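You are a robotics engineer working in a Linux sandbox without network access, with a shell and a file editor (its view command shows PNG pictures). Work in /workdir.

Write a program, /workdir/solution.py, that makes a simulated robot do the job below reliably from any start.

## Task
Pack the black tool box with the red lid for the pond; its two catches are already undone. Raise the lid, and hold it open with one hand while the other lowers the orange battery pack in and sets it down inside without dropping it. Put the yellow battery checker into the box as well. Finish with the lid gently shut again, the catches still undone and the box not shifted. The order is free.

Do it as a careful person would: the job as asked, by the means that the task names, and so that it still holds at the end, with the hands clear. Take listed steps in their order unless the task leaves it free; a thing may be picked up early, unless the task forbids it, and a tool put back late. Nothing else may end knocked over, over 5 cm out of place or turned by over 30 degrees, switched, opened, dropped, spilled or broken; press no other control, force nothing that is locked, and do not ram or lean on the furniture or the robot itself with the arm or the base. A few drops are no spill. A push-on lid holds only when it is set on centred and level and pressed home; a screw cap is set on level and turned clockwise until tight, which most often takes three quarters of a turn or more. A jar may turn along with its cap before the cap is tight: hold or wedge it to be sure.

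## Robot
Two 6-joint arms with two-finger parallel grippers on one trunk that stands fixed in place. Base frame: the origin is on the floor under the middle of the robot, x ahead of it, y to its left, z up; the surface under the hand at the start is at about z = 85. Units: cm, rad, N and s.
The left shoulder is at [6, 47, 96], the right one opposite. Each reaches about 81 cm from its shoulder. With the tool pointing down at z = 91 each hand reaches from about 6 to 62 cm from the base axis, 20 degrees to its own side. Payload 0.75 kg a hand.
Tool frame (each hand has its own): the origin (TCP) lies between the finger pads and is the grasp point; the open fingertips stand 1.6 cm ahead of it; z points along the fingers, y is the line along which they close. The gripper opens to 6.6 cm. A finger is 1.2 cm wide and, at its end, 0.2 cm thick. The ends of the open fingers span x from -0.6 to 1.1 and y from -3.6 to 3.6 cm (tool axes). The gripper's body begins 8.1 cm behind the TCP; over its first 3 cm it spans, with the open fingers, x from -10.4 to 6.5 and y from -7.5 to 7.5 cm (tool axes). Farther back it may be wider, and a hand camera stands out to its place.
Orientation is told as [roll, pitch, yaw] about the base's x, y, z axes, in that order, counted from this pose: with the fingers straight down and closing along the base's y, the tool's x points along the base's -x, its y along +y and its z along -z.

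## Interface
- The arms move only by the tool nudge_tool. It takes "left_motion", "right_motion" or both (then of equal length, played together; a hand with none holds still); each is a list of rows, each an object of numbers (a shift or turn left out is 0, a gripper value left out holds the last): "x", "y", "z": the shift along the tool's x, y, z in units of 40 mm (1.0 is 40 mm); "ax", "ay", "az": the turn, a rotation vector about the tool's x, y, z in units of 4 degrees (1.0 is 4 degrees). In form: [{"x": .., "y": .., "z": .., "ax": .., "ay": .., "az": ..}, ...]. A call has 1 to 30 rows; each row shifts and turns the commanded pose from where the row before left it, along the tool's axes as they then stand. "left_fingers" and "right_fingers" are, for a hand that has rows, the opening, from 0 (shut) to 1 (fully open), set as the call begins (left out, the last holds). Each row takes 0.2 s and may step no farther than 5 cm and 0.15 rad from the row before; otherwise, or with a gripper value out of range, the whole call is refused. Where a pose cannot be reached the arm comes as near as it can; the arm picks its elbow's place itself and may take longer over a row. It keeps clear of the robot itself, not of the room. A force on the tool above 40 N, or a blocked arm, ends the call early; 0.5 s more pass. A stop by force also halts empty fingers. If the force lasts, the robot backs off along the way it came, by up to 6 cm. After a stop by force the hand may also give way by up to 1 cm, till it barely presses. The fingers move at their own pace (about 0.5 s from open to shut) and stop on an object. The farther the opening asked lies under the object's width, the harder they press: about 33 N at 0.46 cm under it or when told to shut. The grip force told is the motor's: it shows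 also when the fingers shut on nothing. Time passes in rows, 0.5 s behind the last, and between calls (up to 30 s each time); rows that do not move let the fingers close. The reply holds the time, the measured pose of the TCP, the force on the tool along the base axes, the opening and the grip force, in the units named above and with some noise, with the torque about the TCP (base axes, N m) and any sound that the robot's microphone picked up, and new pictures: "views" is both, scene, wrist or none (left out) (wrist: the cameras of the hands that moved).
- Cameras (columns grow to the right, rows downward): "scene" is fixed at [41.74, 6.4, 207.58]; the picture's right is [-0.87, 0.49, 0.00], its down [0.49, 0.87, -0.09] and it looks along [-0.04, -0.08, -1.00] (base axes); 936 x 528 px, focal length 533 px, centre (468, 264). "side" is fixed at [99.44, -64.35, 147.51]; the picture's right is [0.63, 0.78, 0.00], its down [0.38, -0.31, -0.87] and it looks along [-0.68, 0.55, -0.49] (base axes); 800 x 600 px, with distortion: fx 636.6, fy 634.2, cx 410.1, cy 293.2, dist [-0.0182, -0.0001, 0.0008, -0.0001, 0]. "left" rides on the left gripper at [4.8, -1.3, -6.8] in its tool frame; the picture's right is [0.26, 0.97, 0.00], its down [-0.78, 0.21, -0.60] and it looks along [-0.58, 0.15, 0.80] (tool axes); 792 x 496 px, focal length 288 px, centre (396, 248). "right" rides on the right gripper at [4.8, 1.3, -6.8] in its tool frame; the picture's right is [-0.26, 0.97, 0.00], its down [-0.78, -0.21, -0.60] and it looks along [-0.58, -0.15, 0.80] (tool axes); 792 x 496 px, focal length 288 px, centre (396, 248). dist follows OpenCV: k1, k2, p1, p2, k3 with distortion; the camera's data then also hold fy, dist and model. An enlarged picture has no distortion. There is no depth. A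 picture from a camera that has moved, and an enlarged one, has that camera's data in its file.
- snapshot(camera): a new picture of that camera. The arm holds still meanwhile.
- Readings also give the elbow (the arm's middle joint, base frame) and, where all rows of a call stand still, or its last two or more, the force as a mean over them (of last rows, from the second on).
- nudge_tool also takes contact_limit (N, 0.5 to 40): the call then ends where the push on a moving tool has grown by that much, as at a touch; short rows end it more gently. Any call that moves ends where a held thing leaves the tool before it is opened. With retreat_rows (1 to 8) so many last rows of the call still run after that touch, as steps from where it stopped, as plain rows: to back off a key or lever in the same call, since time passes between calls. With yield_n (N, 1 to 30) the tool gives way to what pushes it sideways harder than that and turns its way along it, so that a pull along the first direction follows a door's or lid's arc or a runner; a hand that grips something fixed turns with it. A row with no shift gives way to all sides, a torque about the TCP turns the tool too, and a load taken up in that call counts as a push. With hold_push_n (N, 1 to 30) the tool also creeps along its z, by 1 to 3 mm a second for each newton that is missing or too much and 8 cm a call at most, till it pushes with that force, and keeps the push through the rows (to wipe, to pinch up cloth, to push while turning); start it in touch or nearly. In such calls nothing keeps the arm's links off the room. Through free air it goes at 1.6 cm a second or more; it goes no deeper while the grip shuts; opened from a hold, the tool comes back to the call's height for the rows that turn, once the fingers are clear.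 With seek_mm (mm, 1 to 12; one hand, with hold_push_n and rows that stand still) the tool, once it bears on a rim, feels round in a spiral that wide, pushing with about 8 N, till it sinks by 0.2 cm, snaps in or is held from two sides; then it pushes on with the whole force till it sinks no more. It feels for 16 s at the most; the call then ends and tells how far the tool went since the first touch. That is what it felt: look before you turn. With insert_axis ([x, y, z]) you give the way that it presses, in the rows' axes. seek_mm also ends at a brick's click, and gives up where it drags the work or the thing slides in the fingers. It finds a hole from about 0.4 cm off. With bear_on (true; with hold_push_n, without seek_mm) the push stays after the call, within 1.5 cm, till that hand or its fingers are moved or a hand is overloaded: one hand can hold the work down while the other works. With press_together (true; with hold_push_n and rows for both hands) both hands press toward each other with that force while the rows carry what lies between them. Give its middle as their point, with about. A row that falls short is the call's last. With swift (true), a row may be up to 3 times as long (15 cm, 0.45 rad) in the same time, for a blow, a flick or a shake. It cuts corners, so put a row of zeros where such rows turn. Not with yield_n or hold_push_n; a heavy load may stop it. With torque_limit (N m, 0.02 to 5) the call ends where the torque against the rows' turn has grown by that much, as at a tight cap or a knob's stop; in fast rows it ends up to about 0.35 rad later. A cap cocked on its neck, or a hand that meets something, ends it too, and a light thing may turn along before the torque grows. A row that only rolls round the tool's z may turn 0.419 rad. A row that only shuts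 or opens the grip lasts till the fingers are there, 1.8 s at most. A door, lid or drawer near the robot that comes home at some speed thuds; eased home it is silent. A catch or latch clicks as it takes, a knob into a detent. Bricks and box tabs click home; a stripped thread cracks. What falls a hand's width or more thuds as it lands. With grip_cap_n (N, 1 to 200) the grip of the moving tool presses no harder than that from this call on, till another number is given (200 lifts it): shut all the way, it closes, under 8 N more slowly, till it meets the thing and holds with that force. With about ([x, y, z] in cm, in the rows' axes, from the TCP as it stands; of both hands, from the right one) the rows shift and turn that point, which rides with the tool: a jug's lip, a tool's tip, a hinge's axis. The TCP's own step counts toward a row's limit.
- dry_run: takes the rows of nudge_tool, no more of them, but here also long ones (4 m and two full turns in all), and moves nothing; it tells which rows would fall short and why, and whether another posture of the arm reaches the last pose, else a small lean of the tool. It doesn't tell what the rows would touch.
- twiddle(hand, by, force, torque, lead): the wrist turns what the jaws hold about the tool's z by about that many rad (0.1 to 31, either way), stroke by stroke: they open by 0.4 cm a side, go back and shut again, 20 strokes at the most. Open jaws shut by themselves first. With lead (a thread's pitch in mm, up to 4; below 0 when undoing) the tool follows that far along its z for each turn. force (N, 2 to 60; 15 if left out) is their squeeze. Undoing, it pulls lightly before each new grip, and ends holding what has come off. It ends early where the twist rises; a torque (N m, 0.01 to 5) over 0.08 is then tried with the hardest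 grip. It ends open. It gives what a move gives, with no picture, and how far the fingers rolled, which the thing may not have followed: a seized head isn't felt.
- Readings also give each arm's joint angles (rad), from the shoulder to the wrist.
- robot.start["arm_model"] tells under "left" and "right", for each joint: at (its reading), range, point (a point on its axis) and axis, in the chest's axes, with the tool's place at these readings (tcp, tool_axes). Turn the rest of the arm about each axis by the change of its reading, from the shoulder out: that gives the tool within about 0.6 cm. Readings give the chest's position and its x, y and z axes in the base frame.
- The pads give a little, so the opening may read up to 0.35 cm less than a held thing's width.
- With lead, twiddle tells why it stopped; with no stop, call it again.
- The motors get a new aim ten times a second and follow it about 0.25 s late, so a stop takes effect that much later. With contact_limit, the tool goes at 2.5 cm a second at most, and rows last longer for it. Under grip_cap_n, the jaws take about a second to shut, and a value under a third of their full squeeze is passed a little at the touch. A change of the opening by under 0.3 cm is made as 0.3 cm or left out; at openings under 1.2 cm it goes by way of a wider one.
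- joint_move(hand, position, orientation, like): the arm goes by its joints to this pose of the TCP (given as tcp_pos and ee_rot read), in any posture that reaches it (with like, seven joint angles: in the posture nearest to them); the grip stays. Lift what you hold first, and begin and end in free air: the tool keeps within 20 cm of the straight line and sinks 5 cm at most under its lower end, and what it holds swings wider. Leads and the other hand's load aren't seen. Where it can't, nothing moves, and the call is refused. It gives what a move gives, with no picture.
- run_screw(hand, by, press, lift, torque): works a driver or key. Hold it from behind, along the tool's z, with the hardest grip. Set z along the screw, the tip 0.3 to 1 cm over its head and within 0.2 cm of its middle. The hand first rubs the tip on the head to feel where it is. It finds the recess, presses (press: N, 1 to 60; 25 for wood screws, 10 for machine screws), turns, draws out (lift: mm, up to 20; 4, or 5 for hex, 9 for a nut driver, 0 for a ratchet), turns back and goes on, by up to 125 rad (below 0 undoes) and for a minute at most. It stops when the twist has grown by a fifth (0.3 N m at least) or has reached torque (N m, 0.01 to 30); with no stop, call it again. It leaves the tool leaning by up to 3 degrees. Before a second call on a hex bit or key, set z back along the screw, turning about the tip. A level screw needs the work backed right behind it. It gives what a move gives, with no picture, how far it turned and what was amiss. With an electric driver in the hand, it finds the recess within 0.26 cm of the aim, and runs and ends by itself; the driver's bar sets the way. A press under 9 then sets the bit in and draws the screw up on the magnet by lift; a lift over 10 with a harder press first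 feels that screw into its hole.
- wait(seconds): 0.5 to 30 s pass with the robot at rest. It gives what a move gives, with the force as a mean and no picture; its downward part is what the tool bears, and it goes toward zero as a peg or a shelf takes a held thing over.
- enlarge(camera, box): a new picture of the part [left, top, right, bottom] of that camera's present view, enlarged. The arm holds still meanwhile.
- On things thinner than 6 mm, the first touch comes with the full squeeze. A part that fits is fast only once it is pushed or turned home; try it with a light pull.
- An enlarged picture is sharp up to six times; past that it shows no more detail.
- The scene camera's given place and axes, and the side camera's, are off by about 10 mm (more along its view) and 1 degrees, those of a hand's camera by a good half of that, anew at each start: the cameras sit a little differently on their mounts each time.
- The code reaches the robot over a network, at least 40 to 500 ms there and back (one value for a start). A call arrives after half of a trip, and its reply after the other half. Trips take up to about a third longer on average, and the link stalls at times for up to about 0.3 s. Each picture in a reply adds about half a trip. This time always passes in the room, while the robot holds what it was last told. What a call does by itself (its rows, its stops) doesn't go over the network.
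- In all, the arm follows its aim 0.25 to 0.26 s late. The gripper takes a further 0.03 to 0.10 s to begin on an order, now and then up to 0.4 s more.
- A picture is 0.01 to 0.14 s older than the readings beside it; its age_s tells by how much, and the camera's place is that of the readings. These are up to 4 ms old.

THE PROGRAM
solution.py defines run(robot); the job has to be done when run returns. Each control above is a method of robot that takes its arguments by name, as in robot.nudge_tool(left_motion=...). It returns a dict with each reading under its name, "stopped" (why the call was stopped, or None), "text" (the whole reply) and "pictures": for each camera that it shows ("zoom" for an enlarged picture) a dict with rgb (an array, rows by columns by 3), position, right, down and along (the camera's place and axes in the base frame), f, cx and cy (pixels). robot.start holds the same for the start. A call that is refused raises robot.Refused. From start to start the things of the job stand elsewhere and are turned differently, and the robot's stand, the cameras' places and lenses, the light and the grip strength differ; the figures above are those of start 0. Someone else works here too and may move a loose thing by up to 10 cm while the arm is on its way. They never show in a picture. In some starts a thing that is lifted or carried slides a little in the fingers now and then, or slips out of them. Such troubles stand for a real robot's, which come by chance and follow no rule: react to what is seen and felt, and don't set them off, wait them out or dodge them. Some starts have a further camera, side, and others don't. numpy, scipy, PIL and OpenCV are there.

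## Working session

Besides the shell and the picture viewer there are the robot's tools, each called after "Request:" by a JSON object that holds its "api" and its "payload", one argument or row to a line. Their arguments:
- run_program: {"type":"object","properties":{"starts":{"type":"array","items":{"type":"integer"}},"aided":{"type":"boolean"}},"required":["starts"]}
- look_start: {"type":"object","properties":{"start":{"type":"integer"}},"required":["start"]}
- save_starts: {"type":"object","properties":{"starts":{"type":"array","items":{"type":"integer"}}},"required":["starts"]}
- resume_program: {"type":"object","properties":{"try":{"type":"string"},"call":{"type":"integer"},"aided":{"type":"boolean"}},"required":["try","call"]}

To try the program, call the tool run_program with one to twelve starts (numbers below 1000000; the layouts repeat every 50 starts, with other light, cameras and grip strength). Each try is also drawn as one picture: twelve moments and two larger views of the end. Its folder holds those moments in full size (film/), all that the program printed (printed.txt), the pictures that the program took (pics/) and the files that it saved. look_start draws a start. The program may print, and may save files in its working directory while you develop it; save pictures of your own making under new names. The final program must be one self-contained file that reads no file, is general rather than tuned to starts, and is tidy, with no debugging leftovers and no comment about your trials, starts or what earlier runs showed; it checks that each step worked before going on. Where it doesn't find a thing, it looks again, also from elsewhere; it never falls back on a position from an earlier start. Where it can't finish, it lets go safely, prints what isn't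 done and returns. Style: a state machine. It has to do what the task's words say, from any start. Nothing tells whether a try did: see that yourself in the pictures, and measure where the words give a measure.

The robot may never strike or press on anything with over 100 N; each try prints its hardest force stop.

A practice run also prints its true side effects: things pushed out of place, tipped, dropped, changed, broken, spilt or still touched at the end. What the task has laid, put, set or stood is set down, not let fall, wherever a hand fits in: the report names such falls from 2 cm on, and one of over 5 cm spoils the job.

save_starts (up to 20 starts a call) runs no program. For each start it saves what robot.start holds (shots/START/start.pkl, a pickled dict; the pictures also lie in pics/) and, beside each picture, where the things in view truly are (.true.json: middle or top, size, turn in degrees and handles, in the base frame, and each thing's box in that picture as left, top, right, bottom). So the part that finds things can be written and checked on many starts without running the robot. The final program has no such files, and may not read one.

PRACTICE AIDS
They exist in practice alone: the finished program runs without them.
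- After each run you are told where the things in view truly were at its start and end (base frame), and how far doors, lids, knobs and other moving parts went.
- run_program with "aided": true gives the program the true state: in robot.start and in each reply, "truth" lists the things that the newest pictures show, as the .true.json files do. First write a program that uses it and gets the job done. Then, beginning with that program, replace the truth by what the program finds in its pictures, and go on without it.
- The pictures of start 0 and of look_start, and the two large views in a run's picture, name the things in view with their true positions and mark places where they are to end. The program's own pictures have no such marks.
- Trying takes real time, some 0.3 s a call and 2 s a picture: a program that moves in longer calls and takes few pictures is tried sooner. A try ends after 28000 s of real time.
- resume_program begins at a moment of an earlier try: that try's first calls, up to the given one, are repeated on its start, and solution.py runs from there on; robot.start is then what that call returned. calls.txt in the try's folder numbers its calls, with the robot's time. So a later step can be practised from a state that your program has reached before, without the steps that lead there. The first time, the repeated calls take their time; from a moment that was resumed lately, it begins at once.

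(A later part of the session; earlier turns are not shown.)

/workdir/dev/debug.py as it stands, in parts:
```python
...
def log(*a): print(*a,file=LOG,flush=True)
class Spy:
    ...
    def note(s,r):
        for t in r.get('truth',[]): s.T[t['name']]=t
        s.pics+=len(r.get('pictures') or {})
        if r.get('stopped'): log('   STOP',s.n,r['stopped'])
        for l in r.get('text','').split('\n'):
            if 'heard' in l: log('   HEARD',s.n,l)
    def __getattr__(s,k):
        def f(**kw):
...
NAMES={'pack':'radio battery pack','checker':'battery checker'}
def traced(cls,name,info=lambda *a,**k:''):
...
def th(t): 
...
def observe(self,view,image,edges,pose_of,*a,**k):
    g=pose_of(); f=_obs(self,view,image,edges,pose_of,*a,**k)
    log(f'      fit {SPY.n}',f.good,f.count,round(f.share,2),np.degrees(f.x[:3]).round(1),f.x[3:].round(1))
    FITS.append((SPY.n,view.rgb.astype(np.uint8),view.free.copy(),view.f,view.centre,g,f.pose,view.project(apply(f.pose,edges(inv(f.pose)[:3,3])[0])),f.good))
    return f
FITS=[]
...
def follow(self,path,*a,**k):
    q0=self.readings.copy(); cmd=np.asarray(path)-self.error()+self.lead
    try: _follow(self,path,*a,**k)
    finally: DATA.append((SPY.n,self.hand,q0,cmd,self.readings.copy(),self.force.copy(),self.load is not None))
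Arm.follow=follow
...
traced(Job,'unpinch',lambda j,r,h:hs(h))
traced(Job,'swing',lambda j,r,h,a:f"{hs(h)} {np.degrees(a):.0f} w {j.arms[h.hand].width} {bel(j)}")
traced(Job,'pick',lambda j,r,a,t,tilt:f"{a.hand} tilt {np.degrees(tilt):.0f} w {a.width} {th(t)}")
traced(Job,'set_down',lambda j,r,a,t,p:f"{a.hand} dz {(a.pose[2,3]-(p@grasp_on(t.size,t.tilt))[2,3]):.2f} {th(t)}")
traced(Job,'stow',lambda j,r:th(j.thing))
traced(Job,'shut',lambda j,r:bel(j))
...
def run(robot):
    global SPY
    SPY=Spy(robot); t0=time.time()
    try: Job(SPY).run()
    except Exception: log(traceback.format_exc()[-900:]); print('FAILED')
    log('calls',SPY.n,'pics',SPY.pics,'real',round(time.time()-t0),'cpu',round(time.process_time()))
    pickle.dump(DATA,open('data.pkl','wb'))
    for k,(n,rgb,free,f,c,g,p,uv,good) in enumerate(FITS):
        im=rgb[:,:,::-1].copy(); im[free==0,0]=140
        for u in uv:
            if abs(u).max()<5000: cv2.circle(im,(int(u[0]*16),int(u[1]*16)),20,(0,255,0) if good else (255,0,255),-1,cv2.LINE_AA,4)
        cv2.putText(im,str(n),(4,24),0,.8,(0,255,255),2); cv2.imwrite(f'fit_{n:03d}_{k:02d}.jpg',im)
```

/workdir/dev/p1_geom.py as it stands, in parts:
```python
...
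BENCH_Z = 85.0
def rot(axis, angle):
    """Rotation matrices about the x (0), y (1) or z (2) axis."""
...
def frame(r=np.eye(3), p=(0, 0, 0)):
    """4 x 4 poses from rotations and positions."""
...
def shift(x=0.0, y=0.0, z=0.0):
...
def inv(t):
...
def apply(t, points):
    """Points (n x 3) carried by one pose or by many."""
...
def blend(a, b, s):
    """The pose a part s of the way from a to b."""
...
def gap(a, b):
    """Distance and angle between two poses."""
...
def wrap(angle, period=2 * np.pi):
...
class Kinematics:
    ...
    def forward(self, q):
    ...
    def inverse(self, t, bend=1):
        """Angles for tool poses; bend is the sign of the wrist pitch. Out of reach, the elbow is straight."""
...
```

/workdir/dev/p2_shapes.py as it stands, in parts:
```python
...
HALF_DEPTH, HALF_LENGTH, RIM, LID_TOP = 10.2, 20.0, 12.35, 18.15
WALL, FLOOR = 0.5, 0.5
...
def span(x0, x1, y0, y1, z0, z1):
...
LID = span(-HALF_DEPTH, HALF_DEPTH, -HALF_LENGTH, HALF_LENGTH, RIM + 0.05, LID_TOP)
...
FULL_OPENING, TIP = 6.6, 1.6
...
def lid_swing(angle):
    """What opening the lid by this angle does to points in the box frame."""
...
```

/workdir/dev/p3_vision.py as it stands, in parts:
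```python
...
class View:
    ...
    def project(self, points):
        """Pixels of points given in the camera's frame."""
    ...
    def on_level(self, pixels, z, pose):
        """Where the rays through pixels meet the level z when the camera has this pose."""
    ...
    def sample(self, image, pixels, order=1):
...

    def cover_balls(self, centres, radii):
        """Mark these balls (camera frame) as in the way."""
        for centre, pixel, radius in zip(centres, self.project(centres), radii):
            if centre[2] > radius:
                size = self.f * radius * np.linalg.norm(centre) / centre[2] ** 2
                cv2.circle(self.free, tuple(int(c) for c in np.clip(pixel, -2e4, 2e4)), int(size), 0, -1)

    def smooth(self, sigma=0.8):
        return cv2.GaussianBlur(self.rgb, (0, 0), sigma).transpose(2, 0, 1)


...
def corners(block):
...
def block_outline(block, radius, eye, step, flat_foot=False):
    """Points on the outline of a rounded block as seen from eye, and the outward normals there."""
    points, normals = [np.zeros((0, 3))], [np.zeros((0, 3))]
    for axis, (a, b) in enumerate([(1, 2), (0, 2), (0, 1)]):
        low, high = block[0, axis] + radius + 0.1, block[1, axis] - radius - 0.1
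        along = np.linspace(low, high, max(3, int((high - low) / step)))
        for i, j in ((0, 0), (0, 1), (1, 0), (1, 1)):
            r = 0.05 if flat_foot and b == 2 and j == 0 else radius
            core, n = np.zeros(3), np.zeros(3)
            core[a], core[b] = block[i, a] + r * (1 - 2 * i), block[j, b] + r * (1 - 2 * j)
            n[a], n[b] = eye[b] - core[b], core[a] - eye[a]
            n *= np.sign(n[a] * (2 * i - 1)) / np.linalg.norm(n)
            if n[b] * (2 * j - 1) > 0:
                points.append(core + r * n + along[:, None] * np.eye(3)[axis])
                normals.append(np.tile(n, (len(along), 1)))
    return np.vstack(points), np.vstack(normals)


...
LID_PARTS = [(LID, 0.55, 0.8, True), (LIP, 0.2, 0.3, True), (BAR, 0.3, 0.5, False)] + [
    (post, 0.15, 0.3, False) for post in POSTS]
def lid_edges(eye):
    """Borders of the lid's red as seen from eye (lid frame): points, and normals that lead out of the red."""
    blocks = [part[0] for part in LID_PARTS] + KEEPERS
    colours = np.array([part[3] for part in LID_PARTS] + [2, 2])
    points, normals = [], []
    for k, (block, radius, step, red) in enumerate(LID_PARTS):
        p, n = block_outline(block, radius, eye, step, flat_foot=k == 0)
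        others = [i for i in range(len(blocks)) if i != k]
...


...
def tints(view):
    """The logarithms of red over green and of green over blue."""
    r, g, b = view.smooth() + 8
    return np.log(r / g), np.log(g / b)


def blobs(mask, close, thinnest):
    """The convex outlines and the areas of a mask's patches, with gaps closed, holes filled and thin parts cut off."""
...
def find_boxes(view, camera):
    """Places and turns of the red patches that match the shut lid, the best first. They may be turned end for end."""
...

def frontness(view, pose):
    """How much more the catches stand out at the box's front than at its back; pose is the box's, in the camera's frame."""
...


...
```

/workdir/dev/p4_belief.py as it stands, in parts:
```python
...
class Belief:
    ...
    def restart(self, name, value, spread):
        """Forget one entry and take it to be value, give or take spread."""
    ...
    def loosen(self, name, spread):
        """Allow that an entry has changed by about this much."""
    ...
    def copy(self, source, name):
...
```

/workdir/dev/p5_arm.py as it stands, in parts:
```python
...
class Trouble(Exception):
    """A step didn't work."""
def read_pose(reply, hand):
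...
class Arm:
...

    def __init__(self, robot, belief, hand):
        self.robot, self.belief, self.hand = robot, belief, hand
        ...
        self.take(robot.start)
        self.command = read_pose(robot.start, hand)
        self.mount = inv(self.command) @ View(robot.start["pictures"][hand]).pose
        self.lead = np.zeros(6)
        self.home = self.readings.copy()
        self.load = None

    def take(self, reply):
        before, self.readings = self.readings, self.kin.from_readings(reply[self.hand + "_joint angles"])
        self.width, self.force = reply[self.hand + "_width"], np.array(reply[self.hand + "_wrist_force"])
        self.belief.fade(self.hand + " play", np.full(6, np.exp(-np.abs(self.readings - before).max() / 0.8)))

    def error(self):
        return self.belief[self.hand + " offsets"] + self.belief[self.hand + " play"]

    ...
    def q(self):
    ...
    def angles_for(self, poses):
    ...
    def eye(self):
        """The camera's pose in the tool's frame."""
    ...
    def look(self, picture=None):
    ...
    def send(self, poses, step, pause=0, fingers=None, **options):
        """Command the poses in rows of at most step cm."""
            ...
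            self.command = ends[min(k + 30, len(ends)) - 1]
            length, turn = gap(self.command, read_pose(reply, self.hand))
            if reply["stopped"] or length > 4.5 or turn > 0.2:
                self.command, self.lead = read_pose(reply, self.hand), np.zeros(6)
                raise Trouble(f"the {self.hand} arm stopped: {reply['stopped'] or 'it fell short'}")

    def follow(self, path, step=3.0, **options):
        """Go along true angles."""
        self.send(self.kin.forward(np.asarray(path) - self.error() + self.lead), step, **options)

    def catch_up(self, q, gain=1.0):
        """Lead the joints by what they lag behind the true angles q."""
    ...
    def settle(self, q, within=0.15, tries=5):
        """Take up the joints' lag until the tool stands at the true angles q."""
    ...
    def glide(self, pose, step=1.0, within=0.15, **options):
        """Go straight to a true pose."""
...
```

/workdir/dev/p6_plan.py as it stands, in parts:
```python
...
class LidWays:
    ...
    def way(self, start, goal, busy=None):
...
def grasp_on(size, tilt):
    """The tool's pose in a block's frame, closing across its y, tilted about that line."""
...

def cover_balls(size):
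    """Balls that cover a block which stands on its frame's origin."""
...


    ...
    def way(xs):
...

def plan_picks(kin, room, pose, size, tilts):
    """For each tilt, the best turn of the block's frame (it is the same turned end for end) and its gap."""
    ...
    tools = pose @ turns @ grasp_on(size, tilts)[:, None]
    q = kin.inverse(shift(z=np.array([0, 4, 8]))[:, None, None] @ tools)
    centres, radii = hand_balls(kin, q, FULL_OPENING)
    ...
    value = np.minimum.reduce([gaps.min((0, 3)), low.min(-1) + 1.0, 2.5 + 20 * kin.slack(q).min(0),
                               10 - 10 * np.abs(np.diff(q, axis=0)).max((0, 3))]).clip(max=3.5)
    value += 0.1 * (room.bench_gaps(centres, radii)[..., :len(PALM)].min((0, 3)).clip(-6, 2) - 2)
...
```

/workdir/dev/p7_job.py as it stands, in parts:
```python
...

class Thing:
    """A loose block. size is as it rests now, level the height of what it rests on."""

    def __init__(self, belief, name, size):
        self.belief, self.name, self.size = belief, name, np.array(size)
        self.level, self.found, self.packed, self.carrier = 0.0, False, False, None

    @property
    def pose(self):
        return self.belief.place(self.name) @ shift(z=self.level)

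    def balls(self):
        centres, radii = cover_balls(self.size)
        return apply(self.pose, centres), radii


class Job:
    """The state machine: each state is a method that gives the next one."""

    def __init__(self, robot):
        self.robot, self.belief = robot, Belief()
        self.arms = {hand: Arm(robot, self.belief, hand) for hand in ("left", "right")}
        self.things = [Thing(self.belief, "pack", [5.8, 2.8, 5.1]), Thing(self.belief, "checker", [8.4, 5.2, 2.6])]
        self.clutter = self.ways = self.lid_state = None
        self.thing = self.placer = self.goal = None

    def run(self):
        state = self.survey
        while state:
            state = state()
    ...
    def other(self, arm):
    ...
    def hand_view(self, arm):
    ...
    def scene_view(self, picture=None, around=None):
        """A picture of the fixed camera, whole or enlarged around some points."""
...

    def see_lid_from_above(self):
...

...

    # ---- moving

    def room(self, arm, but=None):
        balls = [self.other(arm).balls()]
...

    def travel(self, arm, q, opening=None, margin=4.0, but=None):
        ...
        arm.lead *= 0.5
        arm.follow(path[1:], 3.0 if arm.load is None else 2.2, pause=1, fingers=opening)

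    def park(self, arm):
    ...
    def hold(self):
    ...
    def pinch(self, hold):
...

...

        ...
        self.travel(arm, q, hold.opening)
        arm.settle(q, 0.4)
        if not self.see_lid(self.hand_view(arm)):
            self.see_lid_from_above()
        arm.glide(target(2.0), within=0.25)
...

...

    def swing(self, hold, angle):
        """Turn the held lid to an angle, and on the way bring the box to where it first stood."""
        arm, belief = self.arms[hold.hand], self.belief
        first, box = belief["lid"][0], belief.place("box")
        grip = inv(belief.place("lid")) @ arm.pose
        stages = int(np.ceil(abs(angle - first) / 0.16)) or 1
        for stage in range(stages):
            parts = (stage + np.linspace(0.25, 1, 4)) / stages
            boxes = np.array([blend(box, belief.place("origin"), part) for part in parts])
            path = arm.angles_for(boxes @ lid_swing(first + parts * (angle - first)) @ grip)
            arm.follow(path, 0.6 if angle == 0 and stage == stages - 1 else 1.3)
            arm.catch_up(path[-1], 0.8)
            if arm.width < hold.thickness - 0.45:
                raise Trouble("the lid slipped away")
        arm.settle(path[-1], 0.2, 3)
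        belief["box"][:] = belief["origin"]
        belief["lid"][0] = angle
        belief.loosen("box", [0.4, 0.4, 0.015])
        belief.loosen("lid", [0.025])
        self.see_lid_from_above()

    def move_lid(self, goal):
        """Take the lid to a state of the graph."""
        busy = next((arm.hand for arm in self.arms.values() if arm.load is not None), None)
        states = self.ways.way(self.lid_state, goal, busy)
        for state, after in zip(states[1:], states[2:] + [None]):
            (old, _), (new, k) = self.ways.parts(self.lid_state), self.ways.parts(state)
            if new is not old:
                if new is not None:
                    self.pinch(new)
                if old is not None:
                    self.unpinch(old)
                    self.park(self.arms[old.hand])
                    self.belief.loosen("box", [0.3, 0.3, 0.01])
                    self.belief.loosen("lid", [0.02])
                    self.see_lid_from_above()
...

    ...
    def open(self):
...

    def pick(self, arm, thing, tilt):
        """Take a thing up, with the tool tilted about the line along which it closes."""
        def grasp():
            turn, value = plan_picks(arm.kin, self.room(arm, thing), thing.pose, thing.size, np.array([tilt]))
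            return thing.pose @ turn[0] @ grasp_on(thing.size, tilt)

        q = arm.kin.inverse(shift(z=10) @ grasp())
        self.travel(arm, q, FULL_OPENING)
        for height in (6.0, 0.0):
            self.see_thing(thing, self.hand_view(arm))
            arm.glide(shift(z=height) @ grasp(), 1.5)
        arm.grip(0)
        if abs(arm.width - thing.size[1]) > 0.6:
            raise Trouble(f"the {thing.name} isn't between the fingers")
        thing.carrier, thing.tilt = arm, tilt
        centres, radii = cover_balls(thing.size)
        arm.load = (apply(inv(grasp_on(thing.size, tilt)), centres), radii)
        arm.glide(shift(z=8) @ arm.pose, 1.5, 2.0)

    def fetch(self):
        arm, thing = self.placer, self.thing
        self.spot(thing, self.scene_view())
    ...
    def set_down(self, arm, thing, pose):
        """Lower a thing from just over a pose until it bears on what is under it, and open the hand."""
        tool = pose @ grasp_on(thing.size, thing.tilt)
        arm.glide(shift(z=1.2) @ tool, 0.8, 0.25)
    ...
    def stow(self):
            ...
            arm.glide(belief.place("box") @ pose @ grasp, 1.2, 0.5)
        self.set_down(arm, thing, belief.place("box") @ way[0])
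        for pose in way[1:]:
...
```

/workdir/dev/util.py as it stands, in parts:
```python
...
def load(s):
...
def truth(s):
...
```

View /workdir/dev/a.jpg

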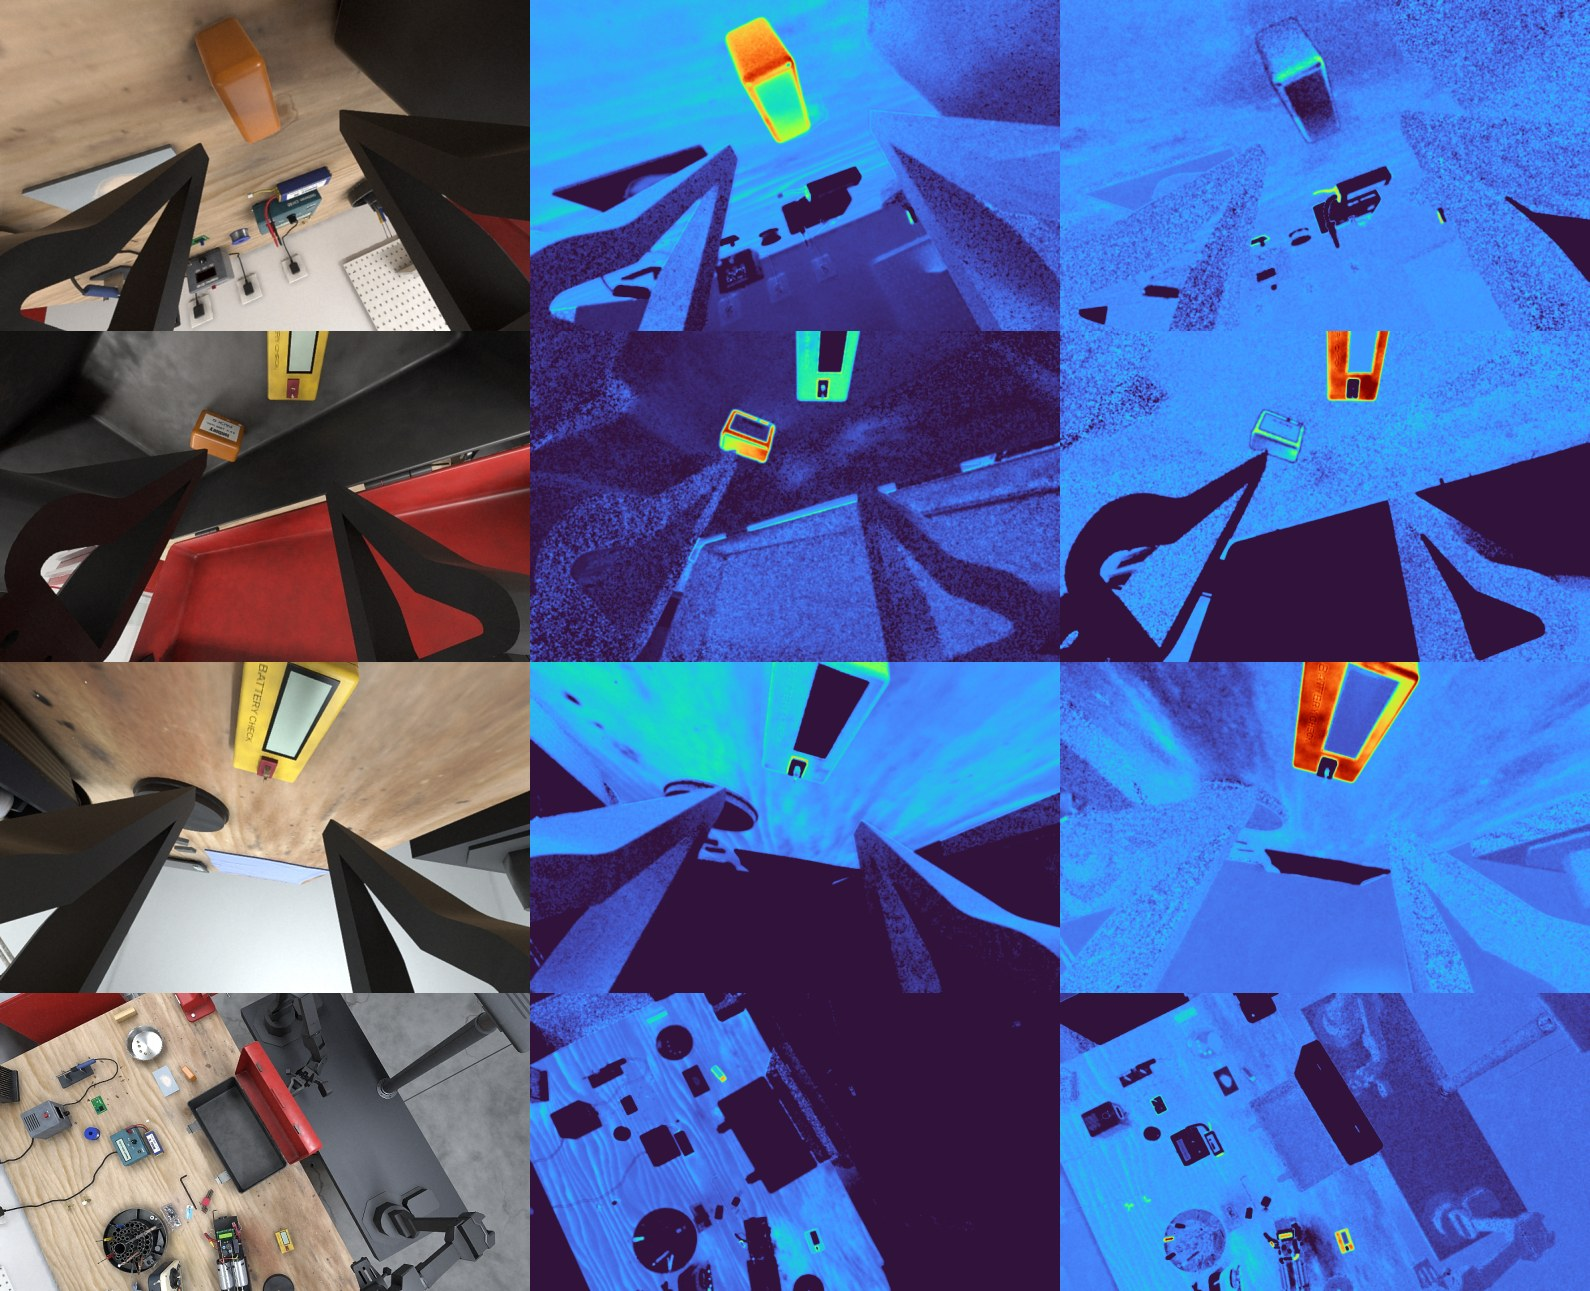

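```bash
cd /workdir/dev; df -h /workdir | tail -1; du -sh ../runs; python3 - <<'EOF'
s=open('p3_vision.py').read()
a=s.index('    def cover_balls'); b=s.index('    def smooth')
s=s[:a]+'''    def cover_balls(self, centres, radii):
        """Mark these balls (camera frame) as in the way."""
        height, width = self.free.shape
        pixels = np.indices((height // 4, width // 4))[::-1].transpose(1, 2, 0) * 4 + 1.5
        rays = np.dstack([(pixels - self.centre) / self.f, np.ones(pixels.shape[:2])])
        tangents = np.sqrt(np.maximum((centres ** 2).sum(1) - radii ** 2, 0))
        hit = (rays / np.linalg.norm(rays, axis=2, keepdims=True) @ centres.T > tangents).any(2)
        self.free[cv2.resize(hit.astype(np.uint8), (width, height), interpolation=cv2.INTER_NEAREST) > 0] = 0

'''+s[b:]
s=s.replace('''        along = np.linspace(low, high, max(3, int((high - low) / step)))
''','''        along = np.linspace(low, high, max(3, int((high - low) / step)))
''')
s=s.replace('''    points, normals = [], []
    for k, (block, radius, step, red) in enumerate(LID_PARTS):
        p, n = block_outline(block, radius, eye, step, flat_foot=k == 0)''','''    fine = np.clip(np.linalg.norm(np.maximum(np.abs(eye - LID.mean(0)) - (LID[1] - LID[0]) / 2, 0)) / 20, 0.45, 1)
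    points, normals = [], []
    for k, (block, radius, step, red) in enumerate(LID_PARTS):
        p, n = block_outline(block, radius, eye, fine * step, flat_foot=k == 0)''')
s=s.replace('''    r, g, b = view.smooth() + 8
    return np.log(r / g), np.log(g / b)
''','''    r, g, b = view.smooth() + 14
    return np.log(r / g), np.log(g / b)


def orangeness(view):
    u, v = tints(view)
    return np.minimum.reduce([u + v, 4.5 * u - 0.4, 3.0 * v])


def yellowness(view):
    u, v = tints(view)
    return 2 * (v - 1.3 * np.abs(u)) + 0.2
''')
s=s.replace('''def frontness(''','''def standing_block(size):
    return span(-size[0] / 2, size[0] / 2, -size[1] / 2, size[1] / 2, 0, size[2])


def block_edges(size):
    return lambda eye: block_outline(standing_block(size), 0.35, eye, 0.25)


def match_block(view, camera, hull, size, z):
    """How well a block that stands at the height z can fill a patch's outline (0 to 1), and its place and turn."""
    shape, patch = corners(standing_block(size - 0.25)), hull.astype(np.float32)
    picture = (np.array([[0, 0], [0, 1], [1, 1], [1, 0]]) * view.free.shape[::-1]).astype(np.float32)

    def middle(outline):
        moments = cv2.moments(outline)
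        return view.on_level(np.array([moments["m10"], moments["m01"]]) / moments["m00"], z + size[2] / 2, camera)[0]

    aim, best = middle(patch), (0.0, None)
    for yaw in np.arange(18) * np.pi / 18:
        place = aim.copy()
        for _ in range(3):
            seen = apply(inv(camera) @ frame(rot(2, yaw), [*place[:2], z]), shape)
            area, outline = cv2.intersectConvexConvex(cv2.convexHull(view.project(seen).astype(np.float32)), picture)
            if area < 10:
                break
            shared = cv2.intersectConvexConvex(outline, patch)[0]
            best = max(best, (shared / (area + cv2.contourArea(patch) - shared), [*place[:2], yaw]), key=lambda b: b[0])
            place += aim - middle(outline)
    return best


def frontness(''')
open('p3_vision.py','w').write(s)

s=open('p5_arm.py').read()
s=s.replace('''        self.lead = np.zeros(6)
        self.home''','''        self.rest()
        self.home''')
s=s.replace('''        self.command = read_pose(robot.start, hand)
        self.mount = inv(self.command) @''','''        self.mount = inv(read_pose(robot.start, hand)) @''')
s=s.replace('''    def __init__(self, robot, belief, hand):''','''    FRICTION = np.radians([0.15, 0.8, 0.42, 0.1, 0.25, 0.15])

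    def __init__(self, robot, belief, hand):''')
s=s.replace('''    def error(self):''','''    def rest(self):
        """Take the command to be where the arm stands."""
        self.command, self.aim = self.measured, self.readings
        self.lead, self.drag = np.zeros(6), np.zeros(6)

    def error(self):''')
s=s.replace('''        self.width, self.force = reply[self.hand + "_width"], np.array(reply[self.hand + "_wrist_force"])
''','''        self.measured, self.width = read_pose(reply, self.hand), reply[self.hand + "_width"]
''')
s=s.replace('gap(self.command, read_pose(reply, self.hand))','gap(self.command, self.measured)')
s=s.replace('self.command, self.lead = read_pose(reply, self.hand), np.zeros(6)','self.rest()')
s=s.replace('''        """Go along true angles."""
        self.send(self.kin.forward(np.asarray(path) - self.error() + self.lead), step, **options)''','''        """Go along true angles, leading each joint by its friction in the direction that it moves."""
        commands = []
        for aim in np.asarray(path) - self.error() + self.lead:
            self.drag, self.aim = np.clip(self.drag + (aim - self.aim) / 0.0015, -1, 1), aim
            commands.append(aim + self.FRICTION * self.drag)
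        self.send(self.kin.forward(np.array(commands)), step, **options)''')
open('p5_arm.py','w').write(s)

s=open('p7_job.py').read()
a=s.index('class Thing:'); b=s.index('class Job:')
s=s[:a]+'''class Thing:
    """A loose block. size is as it rests now, level the height of what it rests on. While an arm
    carries it, its entry in the belief tells how it has slid and turned between the fingers."""

    def __init__(self, belief, name, size, tint):
        self.belief, self.name, self.size, self.tint = belief, name, np.array(size), tint
        self.level, self.found, self.packed = 0.0, False, False
        self.carrier, self.tilt = None, 0.0

    @property
    def pose(self):
        return self.belief.place(self.name) @ shift(z=self.level)

    @property
    def grasp(self):
        """The pose of the tool that carries it, in its own frame."""
        x, z, turn = self.belief[self.name]
        return grasp_on(self.size, self.tilt) @ shift(z=TIP - 0.5) @ frame(rot(1, turn), [x, 0, z + 0.5 - TIP])

    def rests(self):
        """Its sizes on each of its faces, with the narrower side across."""
        return [np.append(np.sort(np.delete(self.size, k))[::-1], self.size[k]) for k in (2, 1, 0)]

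    def balls(self, pose=None):
        centres, radii = cover_balls(self.size)
        return apply(self.pose if pose is None else pose, centres), radii


'''+s[b:]
s=s.replace('''[Thing(self.belief, "pack", [5.8, 2.8, 5.1]), Thing(self.belief, "checker", [8.4, 5.2, 2.6])]''','''[Thing(self.belief, "pack", [5.8, 2.8, 5.1], orangeness),
                       Thing(self.belief, "checker", [8.4, 5.2, 2.4], yellowness)]''')
s=s.replace('''    # ---- moving

    def room(''','''    def level_under(self, view, pixel):
        """The height of what a thing seen at this pixel rests on: the shut lid, the box's floor or the bench."""
        camera, box = view.camera(), inv(self.belief.place("box"))
        level = LID_TOP if self.belief["lid"][0] < 0.1 else FLOOR
        point = apply(box, view.on_level(pixel, BENCH_Z + level + 2, camera))[0]
        return level if (np.abs(point[:2]) < [HALF_DEPTH, HALF_LENGTH]).all() else 0.0

    def spot(self, thing, view, least=0.45):
        """Look for a thing anywhere in a picture; gives how well the best patch matched."""
        image, camera, best = thing.tint(view), view.camera(), (least,)
        for threshold in (0.55, 0.7, 0.85, 1.0):
            for hull, area in blobs((image > threshold) & (view.free > 0), 3, 3):
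                level = self.level_under(view, hull.mean(0))
                point = view.on_level(hull.mean(0), BENCH_Z + level + 2, camera)[0]
                scale = view.f / max(apply(inv(camera), point[None])[0, 2], 1)
                if not 5 < area / scale ** 2 < 150 or min(np.linalg.norm(point - a.kin.shoulder) for a in self.arms.values()) > 80:
                    continue
                strength = view.sample(image, 0.8 * hull + 0.2 * hull.mean(0))
                for k, size in enumerate(thing.rests()):
                    match, place = match_block(view, camera, hull, size, BENCH_Z + level)
                    match -= 0.06 * (k > 0) + 0.6 * max(0, 0.95 - np.percentile(strength, 75))
                    best = max(best, (match, place, size, level, view.f / scale), key=lambda b: b[0])
        if len(best) == 1:
            return 0.0
        match, place, thing.size, thing.level, distance = best
        self.belief.restart(thing.name, place, [0.6 + 0.01 * distance] * 2 + [0.15])
        thing.found = True
        return match

    def see_thing(self, thing, view):
        """Find a thing in a picture and measure its pose."""
        return self.spot(thing, view, 0.6) > 0 and self.belief.observe(
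            view, thing.tint(view), block_edges(thing.size), lambda: inv(view.camera()) @ thing.pose, 0.1, 0.6).good

    def see_load(self, arm, thing):
        """Measure how the thing sits between the fingers."""
        view = arm.look()
        self.belief.loosen(thing.name, [0.5, 0.5, 0.15])
        good = self.belief.observe(view, thing.tint(view), block_edges(thing.size),
                                   lambda: inv(thing.grasp @ arm.eye()), 0.1, 0.5, 15).good
        arm.load = thing.balls(inv(thing.grasp))
        return good

    # ---- moving

    def room(''')
s=s.replace('''        arm.follow(path[1:], 3.0 if''','''        arm.follow(path[1:], 3.0 if''')
a=s.index('    def swing('); b=s.index('    def move_lid')
s=s[:a]+'''    def swing(self, hold, angle):
        """Turn the held lid to an angle in stages, each of which brings the box back to where it first stood."""
        self.park(self.other(self.arms[hold.hand]))
        stages = int(np.ceil(abs(angle - self.belief["lid"][0]) / 0.45 - 0.1))
        for to in np.linspace(self.belief["lid"][0], angle, stages + 1)[1:]:
            self.turn_lid(hold, to)
        for _ in range(3 if angle == 0 else 1):
            if self.box_error() < (0.25 if angle == 0 else 0.6) and abs(self.belief["lid"][0] - angle) < (0.012 if angle == 0 else 0.06):
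                break
            self.turn_lid(hold, angle)

    def box_error(self):
        return np.linalg.norm(self.belief["box"][:2] - self.belief["origin"][:2])

    def turn_lid(self, hold, angle):
        arm, belief = self.arms[hold.hand], self.belief
        first, box = belief["lid"][0], belief.place("box")
        grip = inv(belief.place("lid")) @ arm.pose
        count = int(abs(angle - first) / 0.18) + 1
        for parts in np.linspace(0, 1, 4 * count + 1)[1:].reshape(count, 4):
            boxes = np.array([blend(box, belief.place("origin"), part) for part in parts])
            angles = first + parts * (angle - first)
            path = arm.angles_for(boxes @ lid_swing(angles) @ grip)
            arm.follow(path, 0.5 if angles[-1] < 0.1 else 1.3)
            arm.catch_up(path[-1], 0.7)
            if arm.width < hold.thickness / 2:
                raise Trouble("the lid slipped away")
        arm.settle(path[-1], 0.2, 2)
        belief["box"][:] = belief["origin"]
        belief["lid"][0] = angle
        belief.loosen("box", [0.4, 0.4, 0.015])
        belief.loosen("lid", [0.03])
        self.see_lid_from_above()

'''+s[b:]
s=s.replace('''                    self.park(self.arms[old.hand])
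''','')
a=s.index('    def pick('); b=s.index('    def fetch(self)')
s=s[:a]+'''    def pick(self, arm, thing, tilt):
        """Take a thing up, with the tool tilted about the line along which it closes."""
        def grasp():
            turn, value = plan_picks(arm.kin, self.room(arm, thing), thing.pose, thing.size, np.array([tilt]))
            return thing.pose @ turn[0] @ grasp_on(thing.size, tilt)

        self.travel(arm, arm.kin.inverse(grasp() @ BACK[-1]), FULL_OPENING)
        for back in BACK[-2::-1]:
            self.see_thing(thing, self.hand_view(arm))
            arm.glide(grasp() @ back, 1.5)
        self.hand_view(arm)
        arm.grip(0)
        if abs(arm.width - thing.size[1]) > 0.6:
            raise Trouble(f"the {thing.name} isn't between the fingers")
        thing.carrier, thing.tilt = arm, tilt
        self.belief.restart(thing.name, [0, 0, 0], [0.2, 0.2, 0.02])
        arm.load = thing.balls(inv(thing.grasp))
        arm.glide(shift(z=8) @ arm.pose, 1.5, 2.0)
        self.see_load(arm, thing)

'''+s[b:]
s=s.replace("tool = pose @ grasp_on(thing.size, thing.tilt)","tool = pose @ thing.grasp")
s=s.replace('''        arm.settle(q, 0.4)
        for pose in way[-2:0:-1]:''','''        arm.settle(q, 0.4)
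        self.see_load(arm, thing)
        for pose in way[-2:0:-1]:''')
s=s.replace('''        self.set_down(arm, thing, belief.place("box") @ way[0])''','''        self.see_load(arm, thing)
        self.set_down(arm, thing, belief.place("box") @ way[0])''')
open('p7_job.py','w').write(s)
s=open('p6_plan.py').read()
s=s.replace("q = kin.inverse(shift(z=np.array([0, 4, 8]))[:, None, None] @ tools)","q = kin.inverse(np.concatenate([tools @ BACK[:, None, None], [shift(z=8) @ tools]]))")
s=s.replace("np.abs(np.diff(q, axis=0)).max((0, 3))","0.6 * np.abs(q - q[0]).max((0, 3))")
s=s.replace('''def plan_picks(''','''# The tool at a grasp, just short of it, and where it first looks from.
BACK = shift(z=np.array([0, -6.0, -12.0]))


def plan_picks(''')
open('p6_plan.py','w').write(s)
s=open('debug.py').read()
s=s.replace('''        for t in r.get('truth',[]): s.T[t['name']]=t
''','''        for t in r.get('truth',[]):
            o=s.T.get(t['name'])
            if o and t['name'] in NAMES.values() and t['foot_top_z'][0]<85.2 and o['foot_top_z'][0]<85.2 and np.linalg.norm(np.subtract(o['centre'],t['centre']))>.35: log('   MOVED',s.n,t['name'],o['centre'],o['yaw'],'->',t['centre'],t['yaw'])
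            s.T[t['name']]=t
''')
s=s.replace('self.force.copy()','None').replace('''cmd=np.asarray(path)-self.error()+self.lead''','''cmd=np.asarray(path)-self.error()+self.lead''')
s=s.replace("traced(Job,'swing'","traced(Job,'turn_lid'")
s=s.replace("p@grasp_on(t.size,t.tilt)","p@grasp_on(t.size,t.tilt)")
s=s.replace("traced(Job,'stow'","""traced(Job,'spot',lambda j,r,t,v,*a:f"{r:.2f} {t.size} {t.level} {th(t)}")
traced(Job,'see_thing',lambda j,r,t,v:f"{r} {th(t)}")
traced(Job,'see_load',lambda j,r,a,t:f"{r} {j.belief[t.name][:2]} {np.degrees(j.belief[t.name][2]):.0f} true tilt {SPY.T.get(NAMES[t.name],{}).get('tilt')}")
traced(Job,'stow'""")
s=s.replace("    pickle.dump(DATA,open('data.pkl','wb'))","    pickle.dump(DATA,open('data.pkl','wb'))\n    if KEEP: pickle.dump(FITS,open('fits.pkl','wb'))")
s=s.replace("FITS=[]\n","FITS=[]; KEEP=True\n")
s=s.replace("uv,good) in","uv,good,_) in").replace(",f.good))\n",",f.good,edges is lid_edges))\n")
open('debug.py','w').write(s)
EOF
cat > c6.py <<'EOF'
from lib import *
import types,time
for s in range(40):
    st=load(s); T=truth(s)
    j=Job(types.SimpleNamespace(start=st)); v=j.scene_view(st['pictures']['scene'])
    j.belief.restart('box',find_boxes(v,v.pose)[0],[2,2,.05]); o=f'{s}:'
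    for t,n in zip(j.things,('radio battery pack','battery checker')):
        t0=time.time(); m=j.spot(t,v)
        e=np.linalg.norm(j.belief[t.name][:2]-T[n]['centre'][:2])
        o+=f" {m:.2f} e{e:.1f} y{np.degrees(wrap(j.belief[t.name][2]-np.radians(T[n]['yaw']),np.pi)):.0f} h{t.size[2]} L{t.level:.0f};"
    print(o,'%.1fs'%(time.time()-t0),end='\n' if s%2 else '   |   ')
EOF
python3 c6.py
```

```text
/dev/vda        252G  1.9G   80G   3% /
221M	../runs
0: 0.61 e1.5 y-4 h5.1 L0; 0.93 e1.5 y-1 h2.4 L0; 0.1s   |   1: 0.94 e3.3 y0 h5.1 L0; 0.93 e3.6 y-4 h2.4 L0; 0.1s
2: 0.95 e1.5 y3 h5.1 L0; 0.91 e0.8 y-3 h2.4 L0; 0.1s   |   3: 0.96 e2.0 y0 h5.1 L0; 0.92 e2.0 y4 h2.4 L0; 0.1s
4: 0.92 e2.6 y7 h5.1 L0; 0.97 e4.4 y1 h2.4 L0; 0.1s   |   5: 0.90 e1.3 y1 h5.1 L0; 0.92 e1.7 y0 h2.4 L0; 0.1s
6: 0.71 e2.6 y27 h5.1 L0; 0.95 e2.8 y-2 h2.4 L0; 0.1s   |   7: 0.68 e2.1 y-4 h5.1 L0; 0.93 e0.8 y0 h2.4 L0; 0.1s
8: 0.89 e1.3 y4 h5.1 L0; 0.73 e32.1 y38 h8.4 L0; 0.1s   |   9: 0.87 e1.2 y3 h5.1 L0; 0.90 e1.9 y3 h2.4 L0; 0.1s
10: 0.85 e4.7 y-12 h5.1 L0; 0.95 e3.5 y3 h2.4 L0; 0.1s   |   11: 0.91 e0.1 y-3 h5.1 L0; 0.93 e1.1 y4 h2.4 L0; 0.1s
12: 0.95 e0.4 y1 h5.1 L0; 0.91 e2.6 y-4 h2.4 L0; 0.1s   |   13: 0.93 e2.2 y-3 h5.1 L0; 0.90 e2.5 y0 h2.4 L0; 0.0s
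14: 0.93 e3.3 y2 h5.1 L0; 0.95 e3.3 y-1 h2.4 L0; 0.1s   |   15: 0.90 e0.9 y3 h5.1 L0; 0.94 e1.1 y4 h2.4 L0; 0.1s
16: 0.94 e1.0 y3 h5.1 L0; 0.80 e0.8 y6 h5.2 L0; 0.0s   |   17: 0.86 e1.0 y-6 h5.1 L0; 0.93 e0.8 y-4 h2.4 L0; 0.1s
18: 0.83 e0.8 y-11 h5.1 L0; 2.63 e66.4 y11 h2.4 L0; 0.1s   |   19: 0.92 e1.2 y3 h5.1 L0; 0.92 e2.1 y-2 h2.4 L0; 0.1s
20: 0.92 e2.7 y4 h5.1 L0; 0.83 e3.6 y2 h2.4 L0; 0.0s   |   21: 2.36 e88.6 y-65 h5.8 L0; 0.93 e2.7 y-1 h2.4 L0; 0.1s
22: 0.91 e0.7 y6 h5.1 L0; 0.91 e1.3 y4 h2.4 L0; 0.1s   |   23: 0.94 e1.0 y4 h5.1 L0; 0.97 e1.4 y0 h2.4 L0; 0.1s
24: 0.95 e1.2 y0 h5.1 L0; 0.92 e2.1 y5 h2.4 L0; 0.1s   |   25: 0.00 e48.7 y-80 h5.1 L0; 0.97 e2.2 y0 h2.4 L0; 0.1s
26: 0.93 e3.3 y-4 h5.1 L0; 0.93 e2.0 y2 h2.4 L0; 0.0s   |   27: 0.89 e2.4 y-3 h5.1 L0; 0.96 e1.9 y-1 h2.4 L0; 0.0s
28: 0.96 e1.5 y2 h5.1 L0; 0.93 e2.1 y-3 h2.4 L0; 0.1s   |   29: 0.94 e2.7 y4 h5.1 L0; 0.95 e1.3 y3 h2.4 L0; 0.1s
30: 0.94 e2.9 y1 h5.1 L0; 0.94 e2.5 y-1 h2.4 L0; 0.1s   |   31: 2.57 e95.0 y7 h2.8 L0; 0.96 e1.5 y-2 h2.4 L0; 0.1s
32: 0.84 e1.6 y-17 h5.1 L0; 0.88 e2.5 y3 h2.4 L0; 0.1s   |   33: 0.91 e0.9 y7 h5.1 L0; 0.84 e0.8 y-4 h2.4 L0; 0.1s
34: 0.78 e2.2 y-7 h5.1 L0; 0.94 e2.1 y5 h2.4 L0; 0.1s   |   35: 0.92 e4.6 y-3 h5.1 L0; 0.96 e3.2 y-3 h2.4 L0; 0.1s
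36: 0.93 e1.8 y-3 h5.1 L0; 0.91 e2.2 y2 h2.4 L0; 0.0s   |   37: 0.94 e2.4 y1 h5.1 L0; 0.97 e2.3 y0 h2.4 L0; 0.0s
38: 0.88 e2.9 y2 h5.1 L0; 0.94 e4.0 y2 h2.4 L0; 0.1s   |   39: 0.88 e0.5 y3 h5.1 L0; 3.99 e114.9 y-79 h2.4 L0; 0.1s
```

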